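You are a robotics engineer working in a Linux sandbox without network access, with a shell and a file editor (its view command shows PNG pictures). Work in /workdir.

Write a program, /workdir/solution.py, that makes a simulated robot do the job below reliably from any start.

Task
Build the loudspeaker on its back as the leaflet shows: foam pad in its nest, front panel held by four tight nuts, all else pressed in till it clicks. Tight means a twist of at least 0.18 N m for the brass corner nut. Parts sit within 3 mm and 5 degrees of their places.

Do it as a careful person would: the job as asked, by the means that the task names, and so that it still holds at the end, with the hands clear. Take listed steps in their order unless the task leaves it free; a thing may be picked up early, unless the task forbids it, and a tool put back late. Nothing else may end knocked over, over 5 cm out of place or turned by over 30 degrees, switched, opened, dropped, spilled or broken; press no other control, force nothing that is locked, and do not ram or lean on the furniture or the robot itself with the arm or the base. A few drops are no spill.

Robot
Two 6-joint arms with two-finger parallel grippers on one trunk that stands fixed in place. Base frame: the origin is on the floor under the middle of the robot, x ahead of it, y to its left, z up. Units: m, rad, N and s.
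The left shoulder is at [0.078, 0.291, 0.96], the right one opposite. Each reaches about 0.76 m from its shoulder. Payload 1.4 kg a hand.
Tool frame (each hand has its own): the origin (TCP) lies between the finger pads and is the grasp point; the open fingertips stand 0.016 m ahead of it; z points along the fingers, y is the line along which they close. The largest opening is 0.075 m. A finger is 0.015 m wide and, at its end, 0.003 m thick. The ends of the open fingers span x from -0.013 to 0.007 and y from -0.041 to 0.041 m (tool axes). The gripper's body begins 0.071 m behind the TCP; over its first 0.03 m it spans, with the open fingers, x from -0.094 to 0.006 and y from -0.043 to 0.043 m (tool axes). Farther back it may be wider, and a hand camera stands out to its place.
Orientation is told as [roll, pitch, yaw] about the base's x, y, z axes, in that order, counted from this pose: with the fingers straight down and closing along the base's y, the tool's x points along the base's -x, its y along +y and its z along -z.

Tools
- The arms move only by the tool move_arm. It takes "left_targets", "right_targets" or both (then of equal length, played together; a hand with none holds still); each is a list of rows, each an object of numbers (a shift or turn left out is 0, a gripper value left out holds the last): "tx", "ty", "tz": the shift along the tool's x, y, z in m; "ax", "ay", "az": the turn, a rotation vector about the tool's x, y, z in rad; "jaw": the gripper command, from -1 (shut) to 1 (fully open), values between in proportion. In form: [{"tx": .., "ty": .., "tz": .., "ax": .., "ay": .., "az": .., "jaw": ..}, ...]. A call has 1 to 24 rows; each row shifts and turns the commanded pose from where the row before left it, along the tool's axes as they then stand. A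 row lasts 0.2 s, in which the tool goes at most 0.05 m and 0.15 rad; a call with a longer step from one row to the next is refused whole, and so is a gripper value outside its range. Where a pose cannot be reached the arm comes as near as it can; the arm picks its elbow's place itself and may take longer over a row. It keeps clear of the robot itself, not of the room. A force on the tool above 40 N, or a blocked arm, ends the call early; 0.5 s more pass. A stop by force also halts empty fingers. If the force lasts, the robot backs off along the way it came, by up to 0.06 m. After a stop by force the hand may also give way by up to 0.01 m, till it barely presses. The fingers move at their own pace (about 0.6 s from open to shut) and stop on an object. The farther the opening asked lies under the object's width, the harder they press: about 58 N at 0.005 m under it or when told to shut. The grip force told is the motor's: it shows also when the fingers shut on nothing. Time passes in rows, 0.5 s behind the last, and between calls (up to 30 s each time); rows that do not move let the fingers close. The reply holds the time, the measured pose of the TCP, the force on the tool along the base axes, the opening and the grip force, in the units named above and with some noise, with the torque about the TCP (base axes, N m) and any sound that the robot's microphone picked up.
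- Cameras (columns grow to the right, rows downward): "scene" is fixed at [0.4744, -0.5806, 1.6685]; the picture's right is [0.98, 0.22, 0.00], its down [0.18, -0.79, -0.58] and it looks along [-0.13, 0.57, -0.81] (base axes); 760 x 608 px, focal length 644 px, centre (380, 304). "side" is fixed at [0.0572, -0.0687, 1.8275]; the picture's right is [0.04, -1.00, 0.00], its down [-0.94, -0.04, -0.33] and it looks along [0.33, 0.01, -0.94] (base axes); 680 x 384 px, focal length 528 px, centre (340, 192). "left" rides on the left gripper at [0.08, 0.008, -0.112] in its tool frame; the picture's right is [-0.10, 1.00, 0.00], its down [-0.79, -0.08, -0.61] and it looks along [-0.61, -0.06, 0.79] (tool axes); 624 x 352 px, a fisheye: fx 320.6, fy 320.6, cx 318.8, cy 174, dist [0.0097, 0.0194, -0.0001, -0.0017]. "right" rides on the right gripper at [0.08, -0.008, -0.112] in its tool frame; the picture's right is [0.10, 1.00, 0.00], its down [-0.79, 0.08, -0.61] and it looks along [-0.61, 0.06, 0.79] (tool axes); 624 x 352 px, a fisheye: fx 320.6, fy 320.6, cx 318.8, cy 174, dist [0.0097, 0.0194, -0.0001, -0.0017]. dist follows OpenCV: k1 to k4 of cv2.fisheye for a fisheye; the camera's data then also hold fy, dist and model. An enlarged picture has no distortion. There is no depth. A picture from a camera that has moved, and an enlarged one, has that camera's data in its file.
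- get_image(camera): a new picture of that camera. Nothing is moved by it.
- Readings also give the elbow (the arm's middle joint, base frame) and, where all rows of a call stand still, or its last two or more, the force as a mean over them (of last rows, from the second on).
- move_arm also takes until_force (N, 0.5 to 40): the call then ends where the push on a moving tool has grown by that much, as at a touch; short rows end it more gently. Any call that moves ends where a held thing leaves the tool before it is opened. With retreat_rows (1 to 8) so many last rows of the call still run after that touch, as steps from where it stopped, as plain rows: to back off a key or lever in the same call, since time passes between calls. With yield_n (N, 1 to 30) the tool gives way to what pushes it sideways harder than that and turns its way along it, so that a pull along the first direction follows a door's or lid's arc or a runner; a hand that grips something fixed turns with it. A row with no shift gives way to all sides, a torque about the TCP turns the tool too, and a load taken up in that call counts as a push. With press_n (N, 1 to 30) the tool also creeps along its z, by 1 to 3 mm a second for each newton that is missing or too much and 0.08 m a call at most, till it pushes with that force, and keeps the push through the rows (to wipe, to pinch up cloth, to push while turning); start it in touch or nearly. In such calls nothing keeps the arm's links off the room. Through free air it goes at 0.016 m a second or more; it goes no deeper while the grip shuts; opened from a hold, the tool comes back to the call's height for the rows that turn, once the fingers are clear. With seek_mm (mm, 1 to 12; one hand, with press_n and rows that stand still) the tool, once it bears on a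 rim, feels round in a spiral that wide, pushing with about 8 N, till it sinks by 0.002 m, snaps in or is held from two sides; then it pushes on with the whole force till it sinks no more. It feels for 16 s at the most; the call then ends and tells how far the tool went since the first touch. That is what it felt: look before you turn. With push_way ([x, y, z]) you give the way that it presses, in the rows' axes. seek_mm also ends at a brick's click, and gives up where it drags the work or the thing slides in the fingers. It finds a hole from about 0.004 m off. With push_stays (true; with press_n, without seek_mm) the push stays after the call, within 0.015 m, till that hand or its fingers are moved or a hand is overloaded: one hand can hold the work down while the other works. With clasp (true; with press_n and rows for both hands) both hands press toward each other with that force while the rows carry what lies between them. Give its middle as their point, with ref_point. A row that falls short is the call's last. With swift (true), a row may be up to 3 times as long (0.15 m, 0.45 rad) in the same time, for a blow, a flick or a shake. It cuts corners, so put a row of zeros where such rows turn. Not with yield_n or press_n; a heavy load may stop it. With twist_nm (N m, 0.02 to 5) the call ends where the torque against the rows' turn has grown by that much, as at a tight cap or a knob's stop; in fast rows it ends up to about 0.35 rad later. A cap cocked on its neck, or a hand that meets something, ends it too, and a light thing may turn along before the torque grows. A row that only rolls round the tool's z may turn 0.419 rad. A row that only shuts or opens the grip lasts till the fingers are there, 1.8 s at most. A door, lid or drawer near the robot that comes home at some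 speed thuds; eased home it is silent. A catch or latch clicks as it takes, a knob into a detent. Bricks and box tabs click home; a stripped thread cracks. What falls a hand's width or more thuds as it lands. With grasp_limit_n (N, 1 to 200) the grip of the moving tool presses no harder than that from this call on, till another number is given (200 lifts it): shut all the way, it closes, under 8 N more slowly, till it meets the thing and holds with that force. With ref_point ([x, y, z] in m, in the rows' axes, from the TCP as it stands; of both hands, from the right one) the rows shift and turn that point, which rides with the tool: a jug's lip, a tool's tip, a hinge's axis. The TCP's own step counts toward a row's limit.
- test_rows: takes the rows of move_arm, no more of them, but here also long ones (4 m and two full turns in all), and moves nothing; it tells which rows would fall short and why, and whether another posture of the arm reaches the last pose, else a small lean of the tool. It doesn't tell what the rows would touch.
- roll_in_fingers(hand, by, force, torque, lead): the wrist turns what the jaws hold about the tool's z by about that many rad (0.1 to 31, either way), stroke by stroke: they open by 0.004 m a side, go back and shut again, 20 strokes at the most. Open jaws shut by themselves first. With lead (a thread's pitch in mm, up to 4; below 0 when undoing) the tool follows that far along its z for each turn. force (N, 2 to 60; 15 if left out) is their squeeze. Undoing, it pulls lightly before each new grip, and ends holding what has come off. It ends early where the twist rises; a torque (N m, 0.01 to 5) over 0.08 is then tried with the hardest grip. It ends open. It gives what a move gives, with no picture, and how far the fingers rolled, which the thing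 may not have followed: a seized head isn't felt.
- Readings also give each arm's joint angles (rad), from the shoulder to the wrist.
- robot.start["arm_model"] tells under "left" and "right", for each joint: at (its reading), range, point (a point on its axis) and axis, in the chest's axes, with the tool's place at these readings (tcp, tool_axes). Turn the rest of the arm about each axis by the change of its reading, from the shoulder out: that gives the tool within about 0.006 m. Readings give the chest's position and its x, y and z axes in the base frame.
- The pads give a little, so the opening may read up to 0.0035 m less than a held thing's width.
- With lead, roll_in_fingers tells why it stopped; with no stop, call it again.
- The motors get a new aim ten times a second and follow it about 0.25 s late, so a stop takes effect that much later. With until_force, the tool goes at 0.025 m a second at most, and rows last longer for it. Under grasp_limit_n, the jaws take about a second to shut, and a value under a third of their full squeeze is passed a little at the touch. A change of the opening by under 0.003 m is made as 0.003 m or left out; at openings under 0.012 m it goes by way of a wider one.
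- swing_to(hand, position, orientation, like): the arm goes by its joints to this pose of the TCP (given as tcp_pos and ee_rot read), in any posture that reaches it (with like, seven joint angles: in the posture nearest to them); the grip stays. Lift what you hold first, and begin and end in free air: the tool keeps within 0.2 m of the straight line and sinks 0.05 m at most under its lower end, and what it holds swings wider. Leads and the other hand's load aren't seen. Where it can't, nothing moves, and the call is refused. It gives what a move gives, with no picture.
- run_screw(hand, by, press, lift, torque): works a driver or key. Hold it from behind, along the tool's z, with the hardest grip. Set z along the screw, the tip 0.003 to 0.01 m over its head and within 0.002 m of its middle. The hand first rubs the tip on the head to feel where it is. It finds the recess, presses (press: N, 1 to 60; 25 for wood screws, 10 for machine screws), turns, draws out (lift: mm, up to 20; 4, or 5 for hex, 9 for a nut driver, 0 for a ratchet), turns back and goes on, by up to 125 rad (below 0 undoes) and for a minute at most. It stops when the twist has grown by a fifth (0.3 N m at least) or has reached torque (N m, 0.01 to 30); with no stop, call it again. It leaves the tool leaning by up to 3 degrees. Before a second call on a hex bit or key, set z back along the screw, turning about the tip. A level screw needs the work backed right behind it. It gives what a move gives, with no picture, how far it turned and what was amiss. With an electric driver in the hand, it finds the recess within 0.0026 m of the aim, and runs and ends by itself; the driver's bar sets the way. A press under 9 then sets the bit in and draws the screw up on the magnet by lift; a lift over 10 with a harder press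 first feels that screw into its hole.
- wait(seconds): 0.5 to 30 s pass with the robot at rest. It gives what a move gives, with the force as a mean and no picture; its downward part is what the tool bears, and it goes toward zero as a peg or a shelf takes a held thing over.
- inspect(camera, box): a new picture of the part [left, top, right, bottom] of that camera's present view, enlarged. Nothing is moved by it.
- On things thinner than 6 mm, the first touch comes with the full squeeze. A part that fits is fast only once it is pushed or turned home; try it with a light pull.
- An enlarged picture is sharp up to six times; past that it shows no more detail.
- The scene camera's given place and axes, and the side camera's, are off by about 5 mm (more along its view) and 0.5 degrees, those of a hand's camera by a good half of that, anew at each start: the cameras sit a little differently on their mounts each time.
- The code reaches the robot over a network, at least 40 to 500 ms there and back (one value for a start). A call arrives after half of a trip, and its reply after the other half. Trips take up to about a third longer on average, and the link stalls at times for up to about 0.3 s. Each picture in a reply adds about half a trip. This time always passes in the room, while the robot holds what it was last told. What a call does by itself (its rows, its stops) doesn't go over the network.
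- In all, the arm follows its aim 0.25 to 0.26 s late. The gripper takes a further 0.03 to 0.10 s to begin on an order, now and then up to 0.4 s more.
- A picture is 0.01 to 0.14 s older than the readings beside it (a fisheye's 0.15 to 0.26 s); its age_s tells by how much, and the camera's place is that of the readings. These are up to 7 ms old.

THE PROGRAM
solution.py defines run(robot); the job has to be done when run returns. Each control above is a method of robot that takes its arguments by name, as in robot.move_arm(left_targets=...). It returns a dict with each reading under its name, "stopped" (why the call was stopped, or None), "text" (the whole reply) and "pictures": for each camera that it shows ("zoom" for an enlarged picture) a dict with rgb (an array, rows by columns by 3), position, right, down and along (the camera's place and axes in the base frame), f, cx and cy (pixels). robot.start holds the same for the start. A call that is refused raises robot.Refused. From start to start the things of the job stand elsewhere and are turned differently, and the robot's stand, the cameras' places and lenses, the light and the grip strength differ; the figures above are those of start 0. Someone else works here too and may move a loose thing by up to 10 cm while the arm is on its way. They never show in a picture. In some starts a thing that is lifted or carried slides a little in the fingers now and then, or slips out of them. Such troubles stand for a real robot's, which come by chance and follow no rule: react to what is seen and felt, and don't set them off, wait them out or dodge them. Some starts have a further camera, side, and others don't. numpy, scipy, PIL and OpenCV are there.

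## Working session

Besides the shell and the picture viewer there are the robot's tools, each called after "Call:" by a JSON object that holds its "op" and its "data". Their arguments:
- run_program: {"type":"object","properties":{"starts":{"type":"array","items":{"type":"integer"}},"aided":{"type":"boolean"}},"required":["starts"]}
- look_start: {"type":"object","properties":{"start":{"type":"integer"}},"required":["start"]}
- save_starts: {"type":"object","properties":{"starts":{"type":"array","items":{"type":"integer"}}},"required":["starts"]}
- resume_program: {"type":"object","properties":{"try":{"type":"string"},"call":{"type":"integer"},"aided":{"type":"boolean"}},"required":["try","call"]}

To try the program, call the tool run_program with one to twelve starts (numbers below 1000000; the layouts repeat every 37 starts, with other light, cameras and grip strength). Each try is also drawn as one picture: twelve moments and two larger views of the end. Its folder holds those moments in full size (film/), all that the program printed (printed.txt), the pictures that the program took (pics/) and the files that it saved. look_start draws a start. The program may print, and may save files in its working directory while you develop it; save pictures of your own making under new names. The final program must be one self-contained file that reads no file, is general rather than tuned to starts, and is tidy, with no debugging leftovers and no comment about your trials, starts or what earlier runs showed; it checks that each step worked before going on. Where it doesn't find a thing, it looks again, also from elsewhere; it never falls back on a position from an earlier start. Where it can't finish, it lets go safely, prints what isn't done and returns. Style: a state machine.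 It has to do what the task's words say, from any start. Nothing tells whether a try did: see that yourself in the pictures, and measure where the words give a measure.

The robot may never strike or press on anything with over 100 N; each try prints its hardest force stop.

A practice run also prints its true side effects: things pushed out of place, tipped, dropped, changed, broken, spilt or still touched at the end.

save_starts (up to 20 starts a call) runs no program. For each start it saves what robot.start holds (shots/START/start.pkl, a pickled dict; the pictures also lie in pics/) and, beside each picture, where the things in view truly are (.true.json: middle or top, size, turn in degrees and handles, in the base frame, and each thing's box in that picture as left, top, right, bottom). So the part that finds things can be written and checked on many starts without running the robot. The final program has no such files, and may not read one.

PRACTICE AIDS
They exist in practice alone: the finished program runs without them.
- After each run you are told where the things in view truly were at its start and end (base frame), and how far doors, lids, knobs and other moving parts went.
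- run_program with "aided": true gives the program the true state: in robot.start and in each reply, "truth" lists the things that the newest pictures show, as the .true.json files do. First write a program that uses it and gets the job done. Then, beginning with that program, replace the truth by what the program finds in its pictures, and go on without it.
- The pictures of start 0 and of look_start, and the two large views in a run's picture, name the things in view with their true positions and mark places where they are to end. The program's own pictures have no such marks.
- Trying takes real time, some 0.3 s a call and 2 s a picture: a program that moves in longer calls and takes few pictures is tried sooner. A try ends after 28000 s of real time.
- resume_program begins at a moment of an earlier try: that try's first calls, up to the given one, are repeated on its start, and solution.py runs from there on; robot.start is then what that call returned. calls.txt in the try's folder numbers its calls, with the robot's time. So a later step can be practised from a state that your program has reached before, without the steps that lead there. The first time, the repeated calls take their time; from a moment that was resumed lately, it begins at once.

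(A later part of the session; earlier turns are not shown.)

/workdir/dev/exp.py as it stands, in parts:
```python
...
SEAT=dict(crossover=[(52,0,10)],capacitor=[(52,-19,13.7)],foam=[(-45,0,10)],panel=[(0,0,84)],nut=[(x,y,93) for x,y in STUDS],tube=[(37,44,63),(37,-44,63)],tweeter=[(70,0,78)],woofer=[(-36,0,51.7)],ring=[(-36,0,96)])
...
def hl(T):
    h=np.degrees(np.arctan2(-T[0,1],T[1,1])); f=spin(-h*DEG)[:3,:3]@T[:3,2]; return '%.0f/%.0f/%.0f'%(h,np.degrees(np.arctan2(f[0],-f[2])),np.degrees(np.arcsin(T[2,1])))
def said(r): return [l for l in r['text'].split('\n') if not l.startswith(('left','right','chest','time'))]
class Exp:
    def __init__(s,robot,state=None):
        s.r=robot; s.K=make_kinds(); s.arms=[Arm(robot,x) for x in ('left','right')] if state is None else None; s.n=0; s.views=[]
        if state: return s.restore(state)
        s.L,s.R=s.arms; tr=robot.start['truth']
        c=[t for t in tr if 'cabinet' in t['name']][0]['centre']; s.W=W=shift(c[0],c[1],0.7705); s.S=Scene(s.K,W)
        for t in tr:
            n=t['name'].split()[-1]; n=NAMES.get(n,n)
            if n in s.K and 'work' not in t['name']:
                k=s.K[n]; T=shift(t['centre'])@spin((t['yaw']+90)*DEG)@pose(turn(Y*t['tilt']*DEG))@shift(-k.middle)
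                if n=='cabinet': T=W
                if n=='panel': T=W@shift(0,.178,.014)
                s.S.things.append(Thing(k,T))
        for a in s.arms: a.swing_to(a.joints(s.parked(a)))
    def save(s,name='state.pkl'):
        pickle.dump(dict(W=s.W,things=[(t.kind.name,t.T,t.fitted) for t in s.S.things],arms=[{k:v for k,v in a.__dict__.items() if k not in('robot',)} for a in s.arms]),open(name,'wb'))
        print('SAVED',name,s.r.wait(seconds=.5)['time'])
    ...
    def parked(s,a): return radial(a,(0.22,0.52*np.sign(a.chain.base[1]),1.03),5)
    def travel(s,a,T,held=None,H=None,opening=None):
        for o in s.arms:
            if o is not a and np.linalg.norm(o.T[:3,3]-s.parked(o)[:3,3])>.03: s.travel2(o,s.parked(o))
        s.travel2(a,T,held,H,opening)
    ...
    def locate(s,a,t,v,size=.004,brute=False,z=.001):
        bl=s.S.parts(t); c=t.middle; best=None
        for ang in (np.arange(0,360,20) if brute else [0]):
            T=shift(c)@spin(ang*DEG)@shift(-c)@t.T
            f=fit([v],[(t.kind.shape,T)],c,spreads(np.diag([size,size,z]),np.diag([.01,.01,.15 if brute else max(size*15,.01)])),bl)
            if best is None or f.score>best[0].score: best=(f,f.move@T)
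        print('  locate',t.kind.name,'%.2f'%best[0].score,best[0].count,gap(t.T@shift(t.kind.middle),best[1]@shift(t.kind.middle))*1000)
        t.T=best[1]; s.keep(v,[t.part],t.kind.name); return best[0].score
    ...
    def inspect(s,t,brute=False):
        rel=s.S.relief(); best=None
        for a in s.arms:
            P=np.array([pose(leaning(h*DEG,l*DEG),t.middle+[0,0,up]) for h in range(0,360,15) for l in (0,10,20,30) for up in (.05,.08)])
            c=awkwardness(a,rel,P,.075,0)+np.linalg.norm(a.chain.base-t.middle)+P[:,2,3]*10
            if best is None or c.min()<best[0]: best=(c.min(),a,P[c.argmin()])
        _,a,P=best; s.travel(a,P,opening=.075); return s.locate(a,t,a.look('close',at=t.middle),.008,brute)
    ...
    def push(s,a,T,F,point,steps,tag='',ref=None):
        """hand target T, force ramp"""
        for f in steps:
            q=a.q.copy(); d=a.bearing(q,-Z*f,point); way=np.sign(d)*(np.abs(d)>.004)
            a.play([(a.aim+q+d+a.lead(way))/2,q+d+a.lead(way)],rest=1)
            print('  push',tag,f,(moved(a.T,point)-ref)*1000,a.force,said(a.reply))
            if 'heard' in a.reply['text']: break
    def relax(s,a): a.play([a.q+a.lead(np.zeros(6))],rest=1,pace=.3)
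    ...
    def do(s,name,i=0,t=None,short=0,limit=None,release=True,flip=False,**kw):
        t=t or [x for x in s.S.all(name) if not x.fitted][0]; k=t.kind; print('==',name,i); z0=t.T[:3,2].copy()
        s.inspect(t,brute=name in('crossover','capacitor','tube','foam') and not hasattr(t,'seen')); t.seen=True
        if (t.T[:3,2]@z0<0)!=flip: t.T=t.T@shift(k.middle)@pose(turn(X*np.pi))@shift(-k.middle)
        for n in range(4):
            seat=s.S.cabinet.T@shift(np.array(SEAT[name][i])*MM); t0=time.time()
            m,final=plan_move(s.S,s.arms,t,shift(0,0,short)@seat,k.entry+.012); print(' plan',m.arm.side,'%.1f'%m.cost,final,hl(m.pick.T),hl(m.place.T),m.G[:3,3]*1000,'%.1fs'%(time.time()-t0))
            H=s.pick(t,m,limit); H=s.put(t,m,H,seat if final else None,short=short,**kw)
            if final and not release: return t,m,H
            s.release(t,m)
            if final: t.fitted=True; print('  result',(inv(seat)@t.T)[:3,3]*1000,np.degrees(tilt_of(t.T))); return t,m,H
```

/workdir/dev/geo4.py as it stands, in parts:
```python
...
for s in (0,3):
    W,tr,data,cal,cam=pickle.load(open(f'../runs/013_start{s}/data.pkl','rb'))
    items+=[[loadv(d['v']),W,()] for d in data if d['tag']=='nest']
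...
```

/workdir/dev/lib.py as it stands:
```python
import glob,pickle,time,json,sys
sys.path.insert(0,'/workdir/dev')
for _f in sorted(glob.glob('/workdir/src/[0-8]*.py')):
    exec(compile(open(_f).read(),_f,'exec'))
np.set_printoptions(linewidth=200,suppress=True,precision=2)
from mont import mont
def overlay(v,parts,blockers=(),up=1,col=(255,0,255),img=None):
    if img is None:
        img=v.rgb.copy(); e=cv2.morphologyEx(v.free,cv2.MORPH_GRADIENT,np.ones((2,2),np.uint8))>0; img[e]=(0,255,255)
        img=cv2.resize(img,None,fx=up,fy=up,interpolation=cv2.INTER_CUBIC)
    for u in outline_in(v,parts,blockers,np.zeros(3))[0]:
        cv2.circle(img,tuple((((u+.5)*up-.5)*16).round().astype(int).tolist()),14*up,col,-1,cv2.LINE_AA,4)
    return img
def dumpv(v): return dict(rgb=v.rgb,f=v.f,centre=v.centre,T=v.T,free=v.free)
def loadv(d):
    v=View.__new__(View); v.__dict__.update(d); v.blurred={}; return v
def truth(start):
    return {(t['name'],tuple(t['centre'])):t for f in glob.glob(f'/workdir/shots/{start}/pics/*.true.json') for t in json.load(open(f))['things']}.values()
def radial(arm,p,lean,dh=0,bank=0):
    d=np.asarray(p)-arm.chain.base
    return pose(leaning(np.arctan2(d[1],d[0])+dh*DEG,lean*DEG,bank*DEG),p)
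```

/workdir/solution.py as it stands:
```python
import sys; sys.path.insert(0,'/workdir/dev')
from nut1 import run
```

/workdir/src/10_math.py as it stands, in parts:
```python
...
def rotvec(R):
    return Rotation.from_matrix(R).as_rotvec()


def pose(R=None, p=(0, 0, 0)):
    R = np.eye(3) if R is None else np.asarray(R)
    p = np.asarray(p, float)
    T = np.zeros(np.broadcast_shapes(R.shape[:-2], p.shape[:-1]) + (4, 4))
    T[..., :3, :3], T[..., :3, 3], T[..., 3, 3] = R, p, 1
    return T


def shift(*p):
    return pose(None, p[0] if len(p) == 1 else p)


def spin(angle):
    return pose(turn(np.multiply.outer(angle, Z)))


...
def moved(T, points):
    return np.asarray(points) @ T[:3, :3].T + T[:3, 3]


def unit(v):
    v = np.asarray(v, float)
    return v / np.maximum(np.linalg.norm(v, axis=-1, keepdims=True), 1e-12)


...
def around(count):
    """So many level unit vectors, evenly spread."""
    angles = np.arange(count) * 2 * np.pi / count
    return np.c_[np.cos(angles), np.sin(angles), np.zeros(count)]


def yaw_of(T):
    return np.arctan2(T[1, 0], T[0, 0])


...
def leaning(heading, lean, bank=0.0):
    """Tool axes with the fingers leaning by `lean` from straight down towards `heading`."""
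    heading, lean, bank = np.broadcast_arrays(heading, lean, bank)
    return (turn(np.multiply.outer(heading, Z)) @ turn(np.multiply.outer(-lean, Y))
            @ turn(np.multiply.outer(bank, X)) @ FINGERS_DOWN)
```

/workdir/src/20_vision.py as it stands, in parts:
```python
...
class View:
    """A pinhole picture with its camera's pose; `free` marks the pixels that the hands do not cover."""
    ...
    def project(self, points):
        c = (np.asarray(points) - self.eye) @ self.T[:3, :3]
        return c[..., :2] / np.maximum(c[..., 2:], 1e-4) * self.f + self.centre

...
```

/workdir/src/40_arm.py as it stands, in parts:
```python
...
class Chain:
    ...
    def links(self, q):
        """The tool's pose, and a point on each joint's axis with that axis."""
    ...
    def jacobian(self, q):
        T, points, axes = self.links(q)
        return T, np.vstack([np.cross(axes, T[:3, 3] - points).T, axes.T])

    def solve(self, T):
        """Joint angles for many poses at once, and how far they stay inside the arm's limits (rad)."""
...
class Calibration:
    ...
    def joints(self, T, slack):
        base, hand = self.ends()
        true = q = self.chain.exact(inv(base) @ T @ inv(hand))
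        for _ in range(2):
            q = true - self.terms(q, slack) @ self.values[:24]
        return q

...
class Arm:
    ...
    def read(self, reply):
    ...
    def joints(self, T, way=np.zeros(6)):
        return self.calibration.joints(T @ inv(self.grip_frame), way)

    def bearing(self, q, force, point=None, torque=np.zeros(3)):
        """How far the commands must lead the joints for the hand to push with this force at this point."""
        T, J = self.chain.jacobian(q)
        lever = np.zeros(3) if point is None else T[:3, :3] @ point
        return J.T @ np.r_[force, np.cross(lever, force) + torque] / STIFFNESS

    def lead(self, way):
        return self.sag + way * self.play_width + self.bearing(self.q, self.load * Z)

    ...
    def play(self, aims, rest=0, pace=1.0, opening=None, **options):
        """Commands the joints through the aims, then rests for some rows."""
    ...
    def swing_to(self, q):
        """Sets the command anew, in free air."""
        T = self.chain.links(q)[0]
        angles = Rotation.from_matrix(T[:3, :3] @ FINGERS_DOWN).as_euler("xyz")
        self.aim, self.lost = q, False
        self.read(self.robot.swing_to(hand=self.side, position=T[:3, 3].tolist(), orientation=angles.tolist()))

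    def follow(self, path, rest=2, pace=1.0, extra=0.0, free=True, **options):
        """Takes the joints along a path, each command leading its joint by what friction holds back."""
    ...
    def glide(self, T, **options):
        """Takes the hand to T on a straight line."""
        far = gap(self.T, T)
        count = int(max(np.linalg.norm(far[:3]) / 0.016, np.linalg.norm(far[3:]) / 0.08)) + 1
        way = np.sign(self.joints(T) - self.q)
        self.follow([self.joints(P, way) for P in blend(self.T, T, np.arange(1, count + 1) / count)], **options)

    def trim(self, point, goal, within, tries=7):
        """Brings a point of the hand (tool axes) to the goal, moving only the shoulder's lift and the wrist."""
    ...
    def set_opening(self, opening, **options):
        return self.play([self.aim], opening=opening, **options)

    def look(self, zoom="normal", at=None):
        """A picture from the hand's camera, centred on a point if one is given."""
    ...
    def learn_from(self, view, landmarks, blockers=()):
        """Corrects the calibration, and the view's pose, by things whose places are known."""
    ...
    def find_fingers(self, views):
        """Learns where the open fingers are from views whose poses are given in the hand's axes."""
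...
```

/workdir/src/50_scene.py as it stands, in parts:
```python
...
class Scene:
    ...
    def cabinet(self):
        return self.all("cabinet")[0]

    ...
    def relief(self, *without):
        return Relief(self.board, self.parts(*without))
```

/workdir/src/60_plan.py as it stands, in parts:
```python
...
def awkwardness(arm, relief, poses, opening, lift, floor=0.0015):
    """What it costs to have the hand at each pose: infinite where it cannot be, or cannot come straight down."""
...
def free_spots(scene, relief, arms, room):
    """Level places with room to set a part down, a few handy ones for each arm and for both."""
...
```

View /workdir/view/m.jpg

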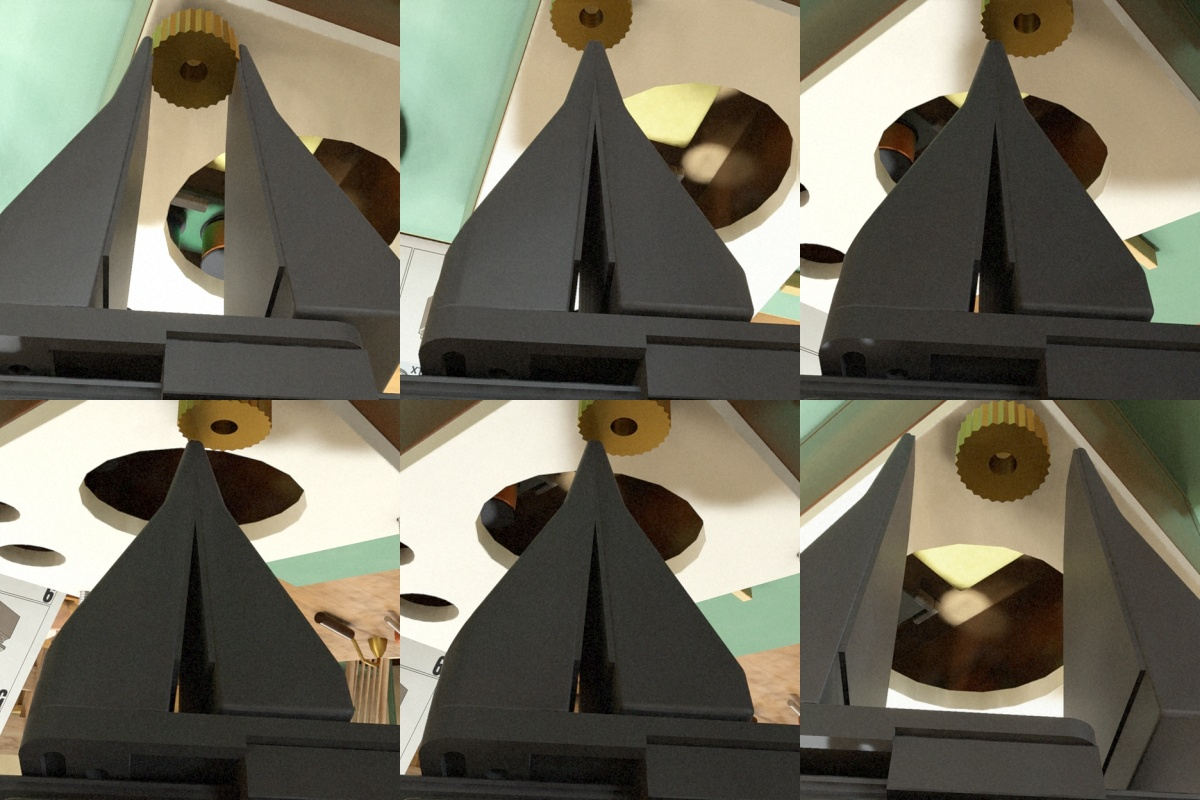

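```bash
cd /workdir
cat > dev/nut1.py <<'E'
from exp import *
import traceback
def run(robot):
    e=Exp(robot,'/workdir/runs/017_start2/s5.pkl'); i,side,H=pickle.load(open('/workdir/runs/017_start2/held.pkl','rb')); a=e.R
    ref=moved(e.S.cabinet.T,[-.097,-.057,.093])+[.0012,.0008,0]; tip=H[:3,3]+[.0021,0,-.003]
    def show(tag,look=True,p=None):
        print(tag,hl(a.T),(moved(a.T,tip if p is None else p)-ref)*1000,a.force,a.reply['right_ft_torque'][2],'lag %.0f'%((a.aim-a.q)[5]*1000),a.opening,a.squeeze,said(a.reply),a.reply['time'],end=' ')
        print([(x['centre'],x['yaw']) for x in robot.inspect(camera=a.side,box=[220,110,420,310]).get('truth',[]) if ('nut' in x['name']) and x['centre'][2]>.8] if look else '')
    def at(h,z): R=leaning(h*DEG,0); return pose(R,ref+[0,0,z]-R@tip)
    def JJ(p):
        J=a.chain.jacobian(a.q)[1]; return (J[:3]+np.cross(J[3:].T,a.T[:3,:3]@p).T)[:,[1,3,4]]
    def send(aims,jaws,**kw):
        P=np.array([a.chain.links(q)[0] for q in [a.aim]+aims]); st=inv(P[:-1])@P[1:]
        rows=[dict(zip(("tx","ty","tz","ax","ay","az"),v)) for v in np.c_[st[:,:3,3],rotvec(st[:,:3,:3])].tolist()]
        for k,w in jaws.items(): rows[k]['jaw']=2*w/.075-1; rows[k]['tx']+=1e-5
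        r=robot.move_arm(right_targets=rows,swift=True,**kw); a.aim=aims[-1]; a.read(r)
        if r['stopped']: a.aim=a.q+a.lead(np.zeros(6))*0
    def arc(h0,h1,z,step,hop=0,push=0):
        n=int(abs(h1-h0)/step)+1; u=np.linspace(0,1,n+1); Q=np.array([a.joints(at(h0+(h1-h0)*t,z+hop*np.sin(np.pi*t))) for t in u])
        V=np.gradient(Q,axis=0); W=np.tanh(V/.003); V[[0,-1]]*=np.array([[.5],[0]])
        return [q+a.lead(w)+v*[0,0,0,.45,.45,.45]+a.bearing(q,-Z*push) for q,w,v in zip(Q,W,V)]
    a.glide(shift(0,0,.008)@a.T); a.glide(at(60,.018)); show('back',0)
    a.trim(tip,ref+[0,0,.0145],.0006,3); show('trim',0)
    for k in range(25):
        now=moved(a.T,tip); 
        if now[2]-ref[2]<.0095: break
        d=ref-now; d[2]=0; d=d+unit(d)*.0012+np.r_[RNG.normal(size=2)*.0003,0]; J=JJ(tip)
        step=np.zeros(6); step[[1,3,4]]=np.linalg.solve(J,d); step[1]=0
        way=np.sign(step); way[1]=np.sign(-J[2,0])
        base=a.q+a.lead(way)+a.bearing(a.q,-Z*2.0,tip)
        fr=a.bearing(a.q,unit(d)*.8,tip); 
        a.play([base+fr*.5-way*a.play_width*[0,0,0,.3,.3,0],base+fr+step/2,base+fr+step],rest=1); show('rub %s'%(d[:2]*1000),0)
    send(arc(60,-60,.006,9,push=2),{}); show('fwd'); turned=120
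    for r in range(14):
        z=max(.006-turned/360e3,0)+.0035
        A=arc(-60,145,z,15,.004); A=[a.q+a.lead(np.zeros(6))]+A+[A[-1]]*3
        send(A,{0:.05,len(A)-3:.015},grasp_limit_n=14); show('ret',0)
        send(arc(145,-60,z,13),{},twist_nm=.15); show('fwd'); turned+=205
        if a.reply['stopped'] or a.reply['right_ft_torque'][2]>.13: break
    h=yaw_of(a.T@spin(np.pi))/DEG; h=float(hl(a.T).split('/')[0])
    a.play([a.q+a.lead(np.zeros(6))],opening=.05); a.glide(at(h,.03)); a.swing_to(a.aim); a.glide(at(60,.02)); a.glide(at(60,.0035)); a.set_opening(0,grasp_limit_n=200); show('grip'); e.save('s6.pkl')
    base=a.q.copy()
    for tq in (.1,.2,.3,.4,.5,.6,.7,.8,.9,1.0,1.2):
        d=a.bearing(a.q,np.zeros(3),torque=-Z*tq); way=np.array([0,0,0,0,0,1.]); hh=float(hl(a.T).split('/')[0])
        a.play([a.q+d+a.lead(way)],rest=2); show('tq %.1f q6 %.3f'%(tq,a.q[5]))
        if 'crack' in a.reply['text']: break
    a.play([a.q+a.lead(np.zeros(6))],opening=.05); a.glide(shift(0,0,.03)@a.T)
    t=e.S.things[i]; t.T=e.S.cabinet.T@shift(-.097,-.057,.093); t.fitted=True; e.save('s7.pkl')
    def press(t,opening,top):
        c=moved(t.T,[0,0,top]); edge=np.array([.0064,0,.018]); rel=e.S.relief(t)
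        R=np.array([leaning(h*DEG,l*DEG) for h in range(0,360,10) for l in range(0,50,5)]); P=pose(R,c-R@edge)
        b=min(e.arms,key=lambda b:awkwardness(b,rel,P,opening,.02).min()); T=P[awkwardness(b,rel,P,opening,.02).argmin()]
        e.travel(b,shift(0,0,.015)@T,opening=opening); b.glide(shift(0,0,.003)@T); b.trim(edge,c+[0,0,.002],.001,2); print(' press',hl(b.T))
        e.push(b,None,None,edge,(3,6,10,15,20,26,31),t.kind.name,c); e.relax(b); b.glide(shift(0,0,.03)@T); b.set_opening(.075); e.locate(b,t,b.look('close',at=t.middle),.002,z=.004)
    for name,j,kw in (('tweeter',0,{}),('woofer',0,{}),('ring',0,{}),('tube',1,dict(short=.012,presses=()))):
        try:
            t,m,H=e.do(name,j,**kw)
            if name=='tube': t.T=e.S.cabinet.T@shift(np.array(SEAT[name][j])*MM); press(t,.021,.039)
            e.save(name+'.pkl')
        except Exception: print(traceback.format_exc()[-600:]); break
E
python3 - <<'E'
p='/workdir/dev/exp.py'; s=open(p).read()
s=s.replace("if final: t.fitted=True;","if final: t.fitted=True;")
s=s.replace("        s.L,s.R=s.arms\n    def parked","        s.L,s.R=s.arms\n    def parked")
open(p,'w').write(s)
E
```

```text
(no output)
```

Call:
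{"op": "resume_program", "data": {"try": "017_start2", "call": 211, "aided": true}}

```text
start 2: the program ran to its end; ended at 730 s after 189 calls; force stops 0; side effects: none; picture: runs/023_start2/film.png
truly, at the start (base frame, m): yellow foam pad middle [0.533, 0.358, 0.784], turned 113.0 degrees; cream front panel middle [0.476, 0.222, 0.789], turned -90.0 degrees; green crossover board middle [0.328, 0.375, 0.785], turned 123.0 degrees; blue capacitor middle [0.45, 0.416, 0.779], turned -21.0 degrees; brass corner nut middle [0.371, -0.086, 0.776], turned -90.0 degrees; brass corner nut middle [0.371, -0.144, 0.776], turned -90.0 degrees; brass corner nut middle [0.371, -0.202, 0.776], turned -90.0 degrees; brass corner nut middle [0.371, -0.26, 0.776], turned -90.0 degrees; woofer middle [0.556, -0.116, 0.803], turned -90.0 degrees; silver trim ring middle [0.556, -0.256, 0.775], turned -90.0 degrees; tweeter middle [0.411, -0.111, 0.786], turned -163.0 degrees; grey port tube middle [0.398, -0.329, 0.783], turned -10.0 degrees; grey port tube middle [0.452, -0.324, 0.785], turned -117.0 degrees; speaker cabinet middle [0.476, 0.044, 0.823], turned -90.0 degrees; speaker work board middle [0.476, 0.044, 0.773], turned -90.0 degrees
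truly, at the end (base frame, m): yellow foam pad middle [0.431, 0.119, 0.794], turned 90.0 degrees; cream front panel middle [0.477, 0.12, 0.86], turned -90.0 degrees; green crossover board middle [0.529, 0.12, 0.795], turned -90.0 degrees; blue capacitor middle [0.529, 0.101, 0.801], turned 150.0 degrees; brass corner nut middle [0.38, 0.063, 0.87], turned -20.0 degrees; brass corner nut middle [0.368, -0.116, 0.776], turned -90.0 degrees; brass corner nut middle [0.368, -0.174, 0.776], turned -90.0 degrees; brass corner nut middle [0.368, -0.232, 0.776], turned -90.0 degrees; woofer middle [0.441, -0.001, 0.803], turned -73.0 degrees; silver trim ring middle [0.401, -0.032, 0.807], turned -105.0 degrees; tweeter middle [0.547, 0.12, 0.866], turned -156.0 degrees; grey port tube middle [0.395, -0.302, 0.783], turned -10.0 degrees; grey port tube middle [0.444, -0.294, 0.784], turned 168.0 degrees; speaker work board middle [0.474, 0.072, 0.773], turned -90.0 degrees; speaker cabinet middle [0.477, 0.12, 0.823], turned -90.0 degrees; loudspeaker leaflet middle [0.728, -0.05, 0.893], turned -90.0 degrees
 [-0.48 -0.14 -2.19]
  in hand 0.77 175 [-0.44 -0.03 -0.13  0.96  1.01 -0.56]
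  cabinet 0.05 426 [-0.03  0.96 -0.41] [ 0.01  1.22 -1.99]
  hover 37/23/25 False [ -1.11 -17.15  26.63] [ 269.99  326.52 -114.06]
  entered [ -6.02 -17.18  12.67] [-2.2 -1.1 -3.9] []
  down [ -1.69 -24.45  17.11] [-0.2 -5.5  4.4] []
  push woofer 3 [ -1.41 -26.67  16.14] [-0.4 -4.2  6.8] []
  push woofer 6 [ -2.27 -27.54  15.18] [-1.1 -3.6  5.7] []
  push woofer 10 [-12.44 -41.56  -0.58] [ 2.3 -3.7  6. ] []
  push woofer 15 [-14.81 -42.04  -3.05] [ 1.7 -4.  15.1] []
  push woofer 20 [-30.93 -54.18 -38.83] [ 1.  -0.3 10. ] []
  push woofer 26 [-31.71 -54.59 -41.72] [-1.3 -3.2 28. ] []
  push woofer 31 [-33.41 -55.8  -46.76] [-1.7 -4.2 32. ] []
  locate woofer 0.20 75 [-0.35  2.93 -0.53 -0.86 -0.86  2.24]
  result [-27.89 -46.92 -38.13] 11.613565719117414
SAVED woofer.pkl 679.4
== ring 0
  locate ring 0.08 228 [ 7.59  6.77 -0.09  2.4   1.89 -0.08]
 plan right 1.9 True 105/-5/0 150/-4/-0 [-2.94 46.5  20.3 ] 0.1s
  locate ring 0.06 220 [ 2.37 -2.12  0.15  2.89 -1.31 -0.2 ]
  pick 105/-5/0 [ -2.98  -3.94  -1.96 -10.58  16.78  11.83] [ 1.34  0.11 -0.84]
  width 0.0063 51.6 []
  in hand 0.86 156 [ 1.91  3.46 -0.81  4.11  9.24 20.92]
  lifted [ 0.09 -3.47 -1.76 -7.36  1.48 -3.31] [-0.7  0.4 -0.9] 0.0063
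  in hand 0.86 35 [ 0.19 -0.06 -0.05 -1.06 10.37 -0.12]
  cabinet 0.08 447 [-1.31  1.49  0.38] [1.4  0.38 6.36]
  in hand 0.89 34 [-0.18 -0.33 -0.13  1.53 -5.62  0.05]
  cabinet 0.11 388 [-2.2   2.28  1.26] [ 2.05 -0.22  4.56]
  hover 150/-6/1 False [0.47 0.48 5.18] [  -16.63    12.98 -1846.85]
  entered [0.11 1.57 4.74] [-0.3 -1.5  2.3] []
  down [ 0.58 -0.84  4.96] [2.7 2.1 2.5] []
  push ring 3 [ 0.54 -1.71  3.91] [2.4 1.7 7.2] []
  push ring 6 [-0.26 -2.46  1.41] [ 2.3  0.  10.2] []
  push ring 10 [-1.65 -3.01 -4.19] [ 1.8  0.2 10.1] []
  push ring 15 [-20.37 -23.36 -45.33] [ 0.2 -1.4  4.5] []
~~~~^^^^^^^^^^^^^^^^^^^^^^^^^^^^^^^^^^^^^^^^^^^^^^^^
  File "/workdir/dev/exp.py", line 109, in put
    s.push(a,None,None,tip,presses,k.name,ref); s.relax(a)
    ~~~~~~^^^^^^^^^^^^^^^^^^^^^^^^^^^^^^^^^^^^
  File "/workdir/dev/exp.py", line 84, in push
    a.play([(a.aim+q+d+a.lead(way))/2,q+d+a.lead(way)],rest=1)
    ~~~~~~^^^^^^^^^^^^^^^^^^^^^^^^^^^^^^^^^^^^^^^^^^^^^^^^^^^^
  File "/workdir/src/40_arm.py", line 225, in play
    raise Stopped(reply["stopped"] or reply["text"])
lib.Stopped: stopped in row 1 (right hand): the held thing left the tool; the commanded pose is now the measured one
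```

```bash
cd /workdir; d=$(ls -d runs/* | tail -1); echo $d; cut -c1-190 $d/printed.txt | head -100; ls -l --time-style=full-iso $d/{solution.py,printed.txt,*.pkl} | cut -c24-100
```

```text
runs/023_start2
back 60/-0/-0 [ 1.59 -2.03 15.15] [3.5 3.  0.5] 0.0 lag -16 0.0199 51.7 [] 363.6 
trim 60/-1/1 [-0.99 -2.47 15.5 ] [-1.9 -2.2 -1. ] 0.01 lag -1 0.0199 51.8 [] 368.3 
rub [1.47 3.55] 60/-0/1 [0.45 1.66 8.71] [-3.2 -2.6 -0.7] 0.03 lag -3 0.0199 52.2 [] 369.9 
fwd -58/-0/-0 [-1.45  0.94  6.3 ] [1.  0.9 2.5] 0.03 lag 40 0.0199 52.5 [] 373.6 [([0.379, -0.012, 0.876], -126.0)]
ret 145/0/-0 [ 3.11 -0.86  8.19] [2.4 2.5 0.2] 0.0 lag -13 0.0224 11.6 [] 380.6 
fwd -59/-0/0 [-3.3   4.71  7.75] [1.8 2.3 0.9] 0.05 lag 21 0.0224 10.7 [] 385.4 [([0.379, -0.012, 0.876], 31.0)]
ret 145/0/-0 [ 2.8  -0.77  6.99] [ 2.5  2.6 -0.3] -0.05 lag -9 0.021 14.6 [] 392.3 
fwd -58/-0/-0 [-3.08  4.17  6.41] [1.4 2.1 0.3] 0.02 lag 38 0.021 14.6 [] 398.5 [([0.379, -0.012, 0.875], -171.0)]
ret 145/0/-0 [ 2.36 -0.06  7.13] [ 2.8  1.6 -0.3] -0.02 lag -12 0.0224 12.0 [] 405.2 
fwd -57/-0/0 [-3.1   4.18  6.78] [0.6 2.3 1. ] 0.03 lag 46 0.0224 12.1 [] 409.8 [([0.379, -0.012, 0.874], -14.0)]
ret 145/0/-0 [ 2.47 -0.08  7.22] [1.3 2.4 0.3] -0.02 lag -13 0.021 13.9 [] 416.7 
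fwd -58/-0/-0 [-3.29  4.15  6.48] [ 1.5  2.2 -0.2] 0.04 lag 37 0.021 14.2 [] 422.9 [([0.379, -0.012, 0.874], 144.0)]
ret 145/0/0 [ 2.65 -0.2   6.4 ] [2.3 2.  0.7] -0.02 lag -12 0.0224 10.8 [] 429.6 
fwd -57/-0/0 [-3.51  4.57  5.97] [-0.1  1.9  0.3] 0.09 lag 47 0.0224 11.6 [] 434.2 [([0.379, -0.012, 0.873], -58.0)]
ret 145/0/0 [ 3.08 -0.66  4.91] [ 2.5  1.2 -0.4] -0.05 lag -15 0.021 13.8 [] 441.1 
fwd -58/-0/-0 [-3.68  4.68  4.35] [3.  2.9 0.3] 0.04 lag 39 0.021 14.3 [] 446.5 [([0.379, -0.012, 0.873], 99.0)]
ret 145/0/-0 [ 2.99 -0.43  5.04] [ 1.   2.2 -0.5] -0.03 lag -14 0.0224 12.1 [] 453.2 
fwd -57/-0/0 [-3.53  4.56  4.86] [1.1 2.8 0.2] 0.03 lag 44 0.0224 11.9 [] 457.8 [([0.379, -0.012, 0.872], -104.0)]
ret 144/0/-0 [ 3.21 -0.64  5.86] [3.5 2.1 1.2] -0.02 lag -18 0.021 14.2 [] 464.8 
fwd -58/-0/0 [-3.73  5.12  5.2 ] [2.1 3.2 0.4] 0.04 lag 38 0.021 13.3 [] 471.0 [([0.379, -0.012, 0.872], 54.0)]
ret 145/0/0 [ 2.88 -0.25  5.51] [2.7 3.  0.1] -0.04 lag -16 0.0224 11.5 [] 477.7 
fwd -57/-0/0 [-3.31  4.47  4.89] [ 1.8  2.1 -0.1] 0.04 lag 42 0.0224 11.2 [] 481.9 [([0.379, -0.012, 0.871], -148.0)]
ret 145/0/-0 [ 2.8  -0.25  4.35] [2.1 0.8 0.3] 0.03 lag -14 0.021 14.6 [] 488.9 
fwd -58/-0/-0 [-3.55  4.4   3.99] [1.4 3.  0.2] 0.05 lag 29 0.021 14.3 [] 493.5 [([0.379, -0.012, 0.87], 8.0)]
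ret 144/0/-0 [ 2.9  -0.57  3.16] [3.8 2.6 0.1] -0.05 lag -17 0.0224 12.0 [] 500.5 
fwd 95/0/-0 [-1.4   3.54  2.89] [-0.5  2.1  1.2] -0.05 lag 0 0.0217 14.7 ['stopped in row 6 (right hand): the torque grew by the amount asked; the commanded pose is now the measured one'] 50
grip 60/1/-0 [0.94 1.2  7.32] [3.5 1.2 1.9] 0.01 lag 12 0.0199 52.3 [] 513.5 [([0.379, -0.012, 0.87], -8.0)]
SAVED s6.pkl 515.1
tq 0.1 q6 -0.267 60/0/-0 [1.43 0.46 7.31] [ 0.  -0.9  0.4] 0.08 lag 19 0.0199 51.7 [] 516.5 [([0.379, -0.012, 0.87], -8.0)]
tq 0.2 q6 -0.267 60/0/-0 [ 1.73 -0.06  7.31] [-0.3 -1.7  0.2] 0.15 lag 33 0.0199 51.9 [] 518.2 [([0.379, -0.012, 0.87], -8.0)]
tq 0.3 q6 -0.263 59/0/-0 [1.93 0.04 7.11] [-0.3 -0.4 -0.5] 0.23 lag 39 0.0199 52.0 [] 520.0 [([0.379, -0.012, 0.87], -8.0)]
tq 0.4 q6 -0.256 59/0/-1 [0.92 1.26 7.11] [ 0.2 -1.8 -0.4] 0.25 lag 46 0.0199 51.9 [] 521.7 [([0.379, -0.012, 0.87], -8.0)]
tq 0.5 q6 -0.243 58/0/-1 [0.98 1.42 6.95] [ 0.  -0.8  0.2] 0.29 lag 50 0.0199 52.2 [] 523.5 [([0.379, -0.012, 0.87], -9.0)]
tq 0.6 q6 -0.219 57/0/-1 [1.01 1.49 7.05] [ 0.6 -2.2 -0.8] 0.3 lag 49 0.0199 52.0 [] 525.2 [([0.379, -0.012, 0.87], -10.0)]
tq 0.7 q6 -0.192 55/1/-1 [1.07 1.46 7.06] [-1.3 -1.3  0.3] 0.3 lag 55 0.0199 51.8 [] 527.0 [([0.379, -0.012, 0.87], -12.0)]
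tq 0.8 q6 -0.156 53/1/-1 [1.09 1.52 6.95] [-0.2 -0.5  0.8] 0.4 lag 57 0.0199 52.2 [] 528.7 [([0.379, -0.012, 0.87], -14.0)]
tq 0.9 q6 -0.119 51/1/-1 [1.11 1.66 7.96] [-0.4 -1.   0.7] 0.41 lag 66 0.0199 51.8 [] 530.4 [([0.379, -0.012, 0.87], -16.0)]
tq 1.0 q6 -0.076 48/1/-1 [1.04 1.64 6.97] [-0.1 -1.4  1.5] 0.49 lag 70 0.0199 51.7 [] 532.1 [([0.379, -0.012, 0.87], -18.0)]
tq 1.2 q6 -0.024 45/1/-1 [0.84 1.63 6.87] [-1.4 -1.9 -0.6] 0.58 lag 81 0.0203 52.1 [] 533.9 [([0.379, -0.012, 0.87], -20.0)]
SAVED s7.pkl 538.2
== tweeter 0
  locate tweeter 0.56 167 [ 1.46  0.53 -2.13  1.39 -1.3  -0.07]
 plan left 4.6 True -163/-15/-0 -150/-16/-0 [-0.76  0.   35.63] 0.1s
  locate tweeter 0.81 156 [-1.14 -0.07 -1.06 -0.83  1.73  0.02]
  pick -163/-15/-0 [  5.14  -3.74   3.84 -12.21  -9.17   5.11] [ 1.26 -0.47  1.37]
  width 0.043 52.4 []
  in hand 0.67 139 [ -1.24   0.19  -1.21 -10.23   7.17  -2.66]
  lifted [  5.01  -3.82   8.2  -12.3  -10.59   6.88] [-1.2  3.4 -0.5] 0.043
  in hand 0.65 139 [ -0.2   -0.04   0.21  -0.24 -14.92  -0.06]
  cabinet 0.79 323 [ 1.93 -1.58  0.  ] [-1.14 12.56 -6.2 ]
  in hand 0.63 137 [ 0.07  0.23 -0.38 -0.85 -1.87 -0.36]
  cabinet 0.83 319 [-0.33 -0.56 -0.35] [-0.14  1.33 -1.73]
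  hover -150/-17/2 True [-0.47  0.07 17.78] [  -2.71    3.28 1589.9 ]
  entered [-0.62  1.01 11.45] [-1.4  1.8  0.6] []
  down [-0.84  1.23 -0.43] [-0.4 -0.2  2.7] []
  push tweeter 3 [-1.7  -1.06 -1.5 ] [ 0.7 -0.7  6.3] []
  push tweeter 6 [-2.49 -1.17 -2.97] [-0.4 -0.1 11.1] []
  push tweeter 10 [-3.38 -0.74 -4.42] [ 1.  -1.7 16.2] []
  push tweeter 15 [-4.3  -0.88 -6.19] [-0.3  0.9 18.2] []
  push tweeter 20 [-5.67 -0.01 -9.91] [ 0.2  0.3 23.1] []
  push tweeter 26 [ -7.58  -0.03 -16.57] [ 1.  -0.3 28.5] []
  push tweeter 31 [ -8.01   0.25 -18.83] [ 0.1  2.6 33.1] []
  locate tweeter 0.81 127 [ 0.76  2.31 -0.75 -4.65  0.73 -0.28]
  result [ 0.89 -0.28 -1.44] 2.0161207189820263
SAVED tweeter.pkl 609.0
== woofer 0
  locate woofer 0.75 288 [ 0.67 -0.76 -1.56 -3.59  0.22  0.36]
 plan right 2.1 True 15/25/-0 30/25/1 [-8.7   0.   63.19] 0.1s
  locate woofer 0.79 287 [-0.09 -0.53  0.96  0.83 -1.15  0.08]
  pick 15/25/-0 [ 0.34 -0.79 -0.85 -4.01 -0.04 -2.04] [ 0.34 -0.79 -0.85]
  width 0.021 51.7 []
  in hand 0.71 235 [ 0.33  0.5  -0.48 -0.15  1.78 -4.62]
  lifted [ 10.31   3.2   21.01  17.22 -58.13  -0.05] [-0.4 -0.1 -5.5] 0.021
  in hand 0.75 175 [ 0.37 -0.7  -0.38  9.77  3.26 -4.57]
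  cabinet 0.05 426 [0.73 1.27 0.06] [-0.48 -0.14 -2.19]
  in hand 0.77 175 [-0.44 -0.03 -0.13  0.96  1.01 -0.56]
  cabinet 0.05 426 [-0.03  0.96 -0.41] [ 0.01  1.22 -1.99]
  hover 37/23/25 False [ -1.11 -17.15  26.63] [ 269.99  326.52 -114.06]
  entered [ -6.02 -17.18  12.67] [-2.2 -1.1 -3.9] []
  down [ -1.69 -24.45  17.11] [-0.2 -5.5  4.4] []
  push woofer 3 [ -1.41 -26.67  16.14] [-0.4 -4.2  6.8] []
  push woofer 6 [ -2.27 -27.54  15.18] [-1.1 -3.6  5.7] []
  push woofer 10 [-12.44 -41.56  -0.58] [ 2.3 -3.7  6. ] []
  push woofer 15 [-14.81 -42.04  -3.05] [ 1.7 -4.  15.1] []
  push woofer 20 [-30.93 -54.18 -38.83] [ 1.  -0.3 10. ] []
  push woofer 26 [-31.71 -54.59 -41.72] [-1.3 -3.2 28. ] []
  push woofer 31 [-33.41 -55.8  -46.76] [-1.7 -4.2 32. ] []
  locate woofer 0.20 75 [-0.35  2.93 -0.53 -0.86 -0.86  2.24]
  result [-27.89 -46.92 -38.13] 11.613565719117414
SAVED woofer.pkl 679.4
== ring 0
  locate ring 0.08 228 [ 7.59  6.77 -0.09  2.4   1.89 -0.08]
 plan right 1.9 True 105/-5/0 150/-4/-0 [-2.94 46.5  20.3 ] 0.1s
  locate ring 0.06 220 [ 2.37 -2.12  0.15  2.89 -1.31 -0.2 ]
  pick 105/-5/0 [ -2.98  -3.94  -1.96 -10.58  16.78  11.83] [ 1.34  0.11 -0.84]
  width 0.0063 51.6 []
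  in hand 0.86 156 [ 1.91  3.46 -0.81  4.11  9.24 20.92]
  lifted [ 0.09 -3.47 -1.76 -7.36  1.48 -3.31] [-0.7  0.4 -0.9] 0.0063
  in hand 0.86 35 [ 0.19 -0.06 -0.05 -1.06 10.37 -0.12]
  cabinet 0.08 447 [-1.31  1.49  0.38] [1.4  0.38 6.36]
t  8602 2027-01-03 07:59:51.720726178 +0000 runs/023_start2/printed.txt
t 41784 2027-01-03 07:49:50.216214324 +0000 runs/023_start2/s6.pkl
t 41791 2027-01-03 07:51:24.748161568 +0000 runs/023_start2/s7.pkl
t    67 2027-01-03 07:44:00.792014716 +0000 runs/023_start2/solution.py
t 41762 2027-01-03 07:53:58.284711270 +0000 runs/023_start2/tweeter.pkl
t 41756 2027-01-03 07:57:32.662863711 +0000 runs/023_start2/woofer.pkl
```

```bash
cd /workdir && df -h . | tail -1
cat > dev/collect.py <<'E'
from exp import *
import traceback
def packed(v,tag,**kw): return dict(png=cv2.imencode('.png',v.rgb)[1],f=v.f,centre=v.centre,T=v.T.copy(),free=cv2.imencode('.png',v.free)[1],tag=tag,**kw)
def run(robot):
    e=Exp(robot); D=[]; W=e.W
    for a in e.arms: a.follow([a.joints(e.parked(a))])
    for cam in ('scene','side'):
        if cam not in robot.start['pictures']: continue
        v=View(robot.get_image(camera=cam)['pictures'][cam]); D.append(packed(v,cam))
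        for y in (-.27,0,.28):
            c=moved(W,[-.03,y,0]); px=v.project(c+.19*around(16)); lo,hi=np.clip([px.min(0),px.max(0)],0,v.rgb.shape[1::-1])
            try: u=View(robot.inspect(camera=cam,box=np.r_[lo,hi].round().astype(int).tolist())['pictures']['zoom']); D.append(packed(u,cam+'tile')); print(cam,u.rgb.shape,u.f)
            except Exception as x: print('tile',x)
    def dump(): pickle.dump(dict(W=W,views=D,things=[(t.kind.name,t.T) for t in e.S.things],truth=robot.start['truth']),open('data.pkl','wb'))
    dump(); T0=[(t,t.T.copy()) for t in e.S.things]
    marks=[e.S.cabinet.part,(e.S.board_shape,W),e.S.all('panel')[0].part]
    for a in e.arms[::-1]:
        sg=np.sign(a.chain.base[1]); V=[]
        for p,h,l,b in (((-60,60,200),-20,5,0),((0,20,150),0,25,0),((-70,170,170),-60,0,0),((-20,-40,160),10,20,10),((-20,270,150),-75,15,-15),((-130,90,140),0,10,0),((10,120,150),-50,30,10),((-70,200,160),-120,-12,0),((-110,290,190),10,-10,0)):
            T=pose(leaning(sg*h*DEG,l*DEG,sg*b*DEG),moved(W,np.array(p)*[1,sg,1]*MM))
            if a.chain.solve(T)[1]<.05: continue
            try: e.travel(a,T)
            except Trouble as x: print('skip',p,str(x)[:60]); continue
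            v=a.look('wide'); u=loadv(dumpv(v)); u.T=inv(a.T)@v.T; u.free=np.ones_like(u.free); V.append(u); raw=v.T.copy(); ok=a.learn_from(v,marks)
            D.append(packed(v,'cal',ok=ok,raw=raw,side=a.side,q=a.q,way=a.way,inhand=u.T,opening=a.opening))
        print('fingers',a.side,a.find_fingers(V[:4]),a.grip_frame[:3,3]*1000,[int(d['ok']) for d in D if d.get('side')==a.side])
        a.set_opening(0); v=a.look('wide'); D.append(packed(v,'shut',side=a.side,inhand=inv(a.T@inv(a.grip_frame))@v.T,opening=a.opening))
        try:
            rel=e.S.relief(); sp=free_spots(e.S,rel,[a],.03)[0]; tips=np.array([(x,0,.016) for x in (-.0061,.0064)])
            R=np.array([leaning(h*DEG,l*DEG) for h in range(0,360,15) for l in (5,15,25)]); P=pose(R,sp+[0,0,.003]-R@tips[1]); T=P[awkwardness(a,rel,P,0,.03,0).argmin()]
            e.travel(a,shift(0,0,.02)@T); a.glide(shift(0,0,.004)@T); out=[]
            for dz in (-.002,-.005,-.009):
                a.glide(shift(0,0,dz)@T,pace=.2,free=False); out.append('%.1f (%.1f N)'%((moved(a.T,tips)[:,2].min()-sp[2])*1000,a.force[2]))
            print('touch',a.side,hl(T),out); a.glide(shift(0,0,.03)@T)
        except Exception: print(traceback.format_exc()[-300:])
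        a.set_opening(.075)
    dump(); rel=e.S.relief(); todo=[]
    for t in e.S.things:
        if t.kind.name in ('cabinet',) or t in e.S.all('nut')[1:3]: continue
        for sgn in ((1,-1) if t.kind.name=='capacitor' else (0,)):
            best=None
            for a in e.arms:
                hs=range(0,360,15) if not sgn else np.degrees(np.arctan2(*(sgn*t.T[[1,0],2])))+np.arange(-45,46,15)
                P=np.array([pose(leaning(h*DEG,l*DEG),t.middle+[0,0,up]) for h in hs for l in (-10,0,10,20,30) for up in (.05,.08)])
                c=awkwardness(a,rel,P,.075,0)+np.linalg.norm(a.chain.base-t.middle)+P[:,2,3]*10
                if best is None or c.min()<best[0]: best=(c.min(),a,P[c.argmin()])
            if np.isfinite(best[0]): todo.append((best[1].side,t,best[1],best[2]))
            else: print('no view',t.kind.name,sgn)
    for _,t,a,P in sorted(todo,key=lambda x:x[0]):
        try: e.travel(a,P)
        except Trouble as x: print('skip',t.kind.name,str(x)[-200:]); continue
        v=a.look('close' if t.kind.reach<.045 else 'normal',at=t.middle); D.append(packed(v,'close',name=t.kind.name,index=e.S.things.index(t),side=a.side,truth=robot.wait(seconds=.5).get('truth')))
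    dump()
E
cat > solution.py <<'E'
import sys; sys.path.insert(0,'/workdir/dev')
from collect import run
E
```

```text
/dev/vda        252G  2.1G   80G   3% /
```

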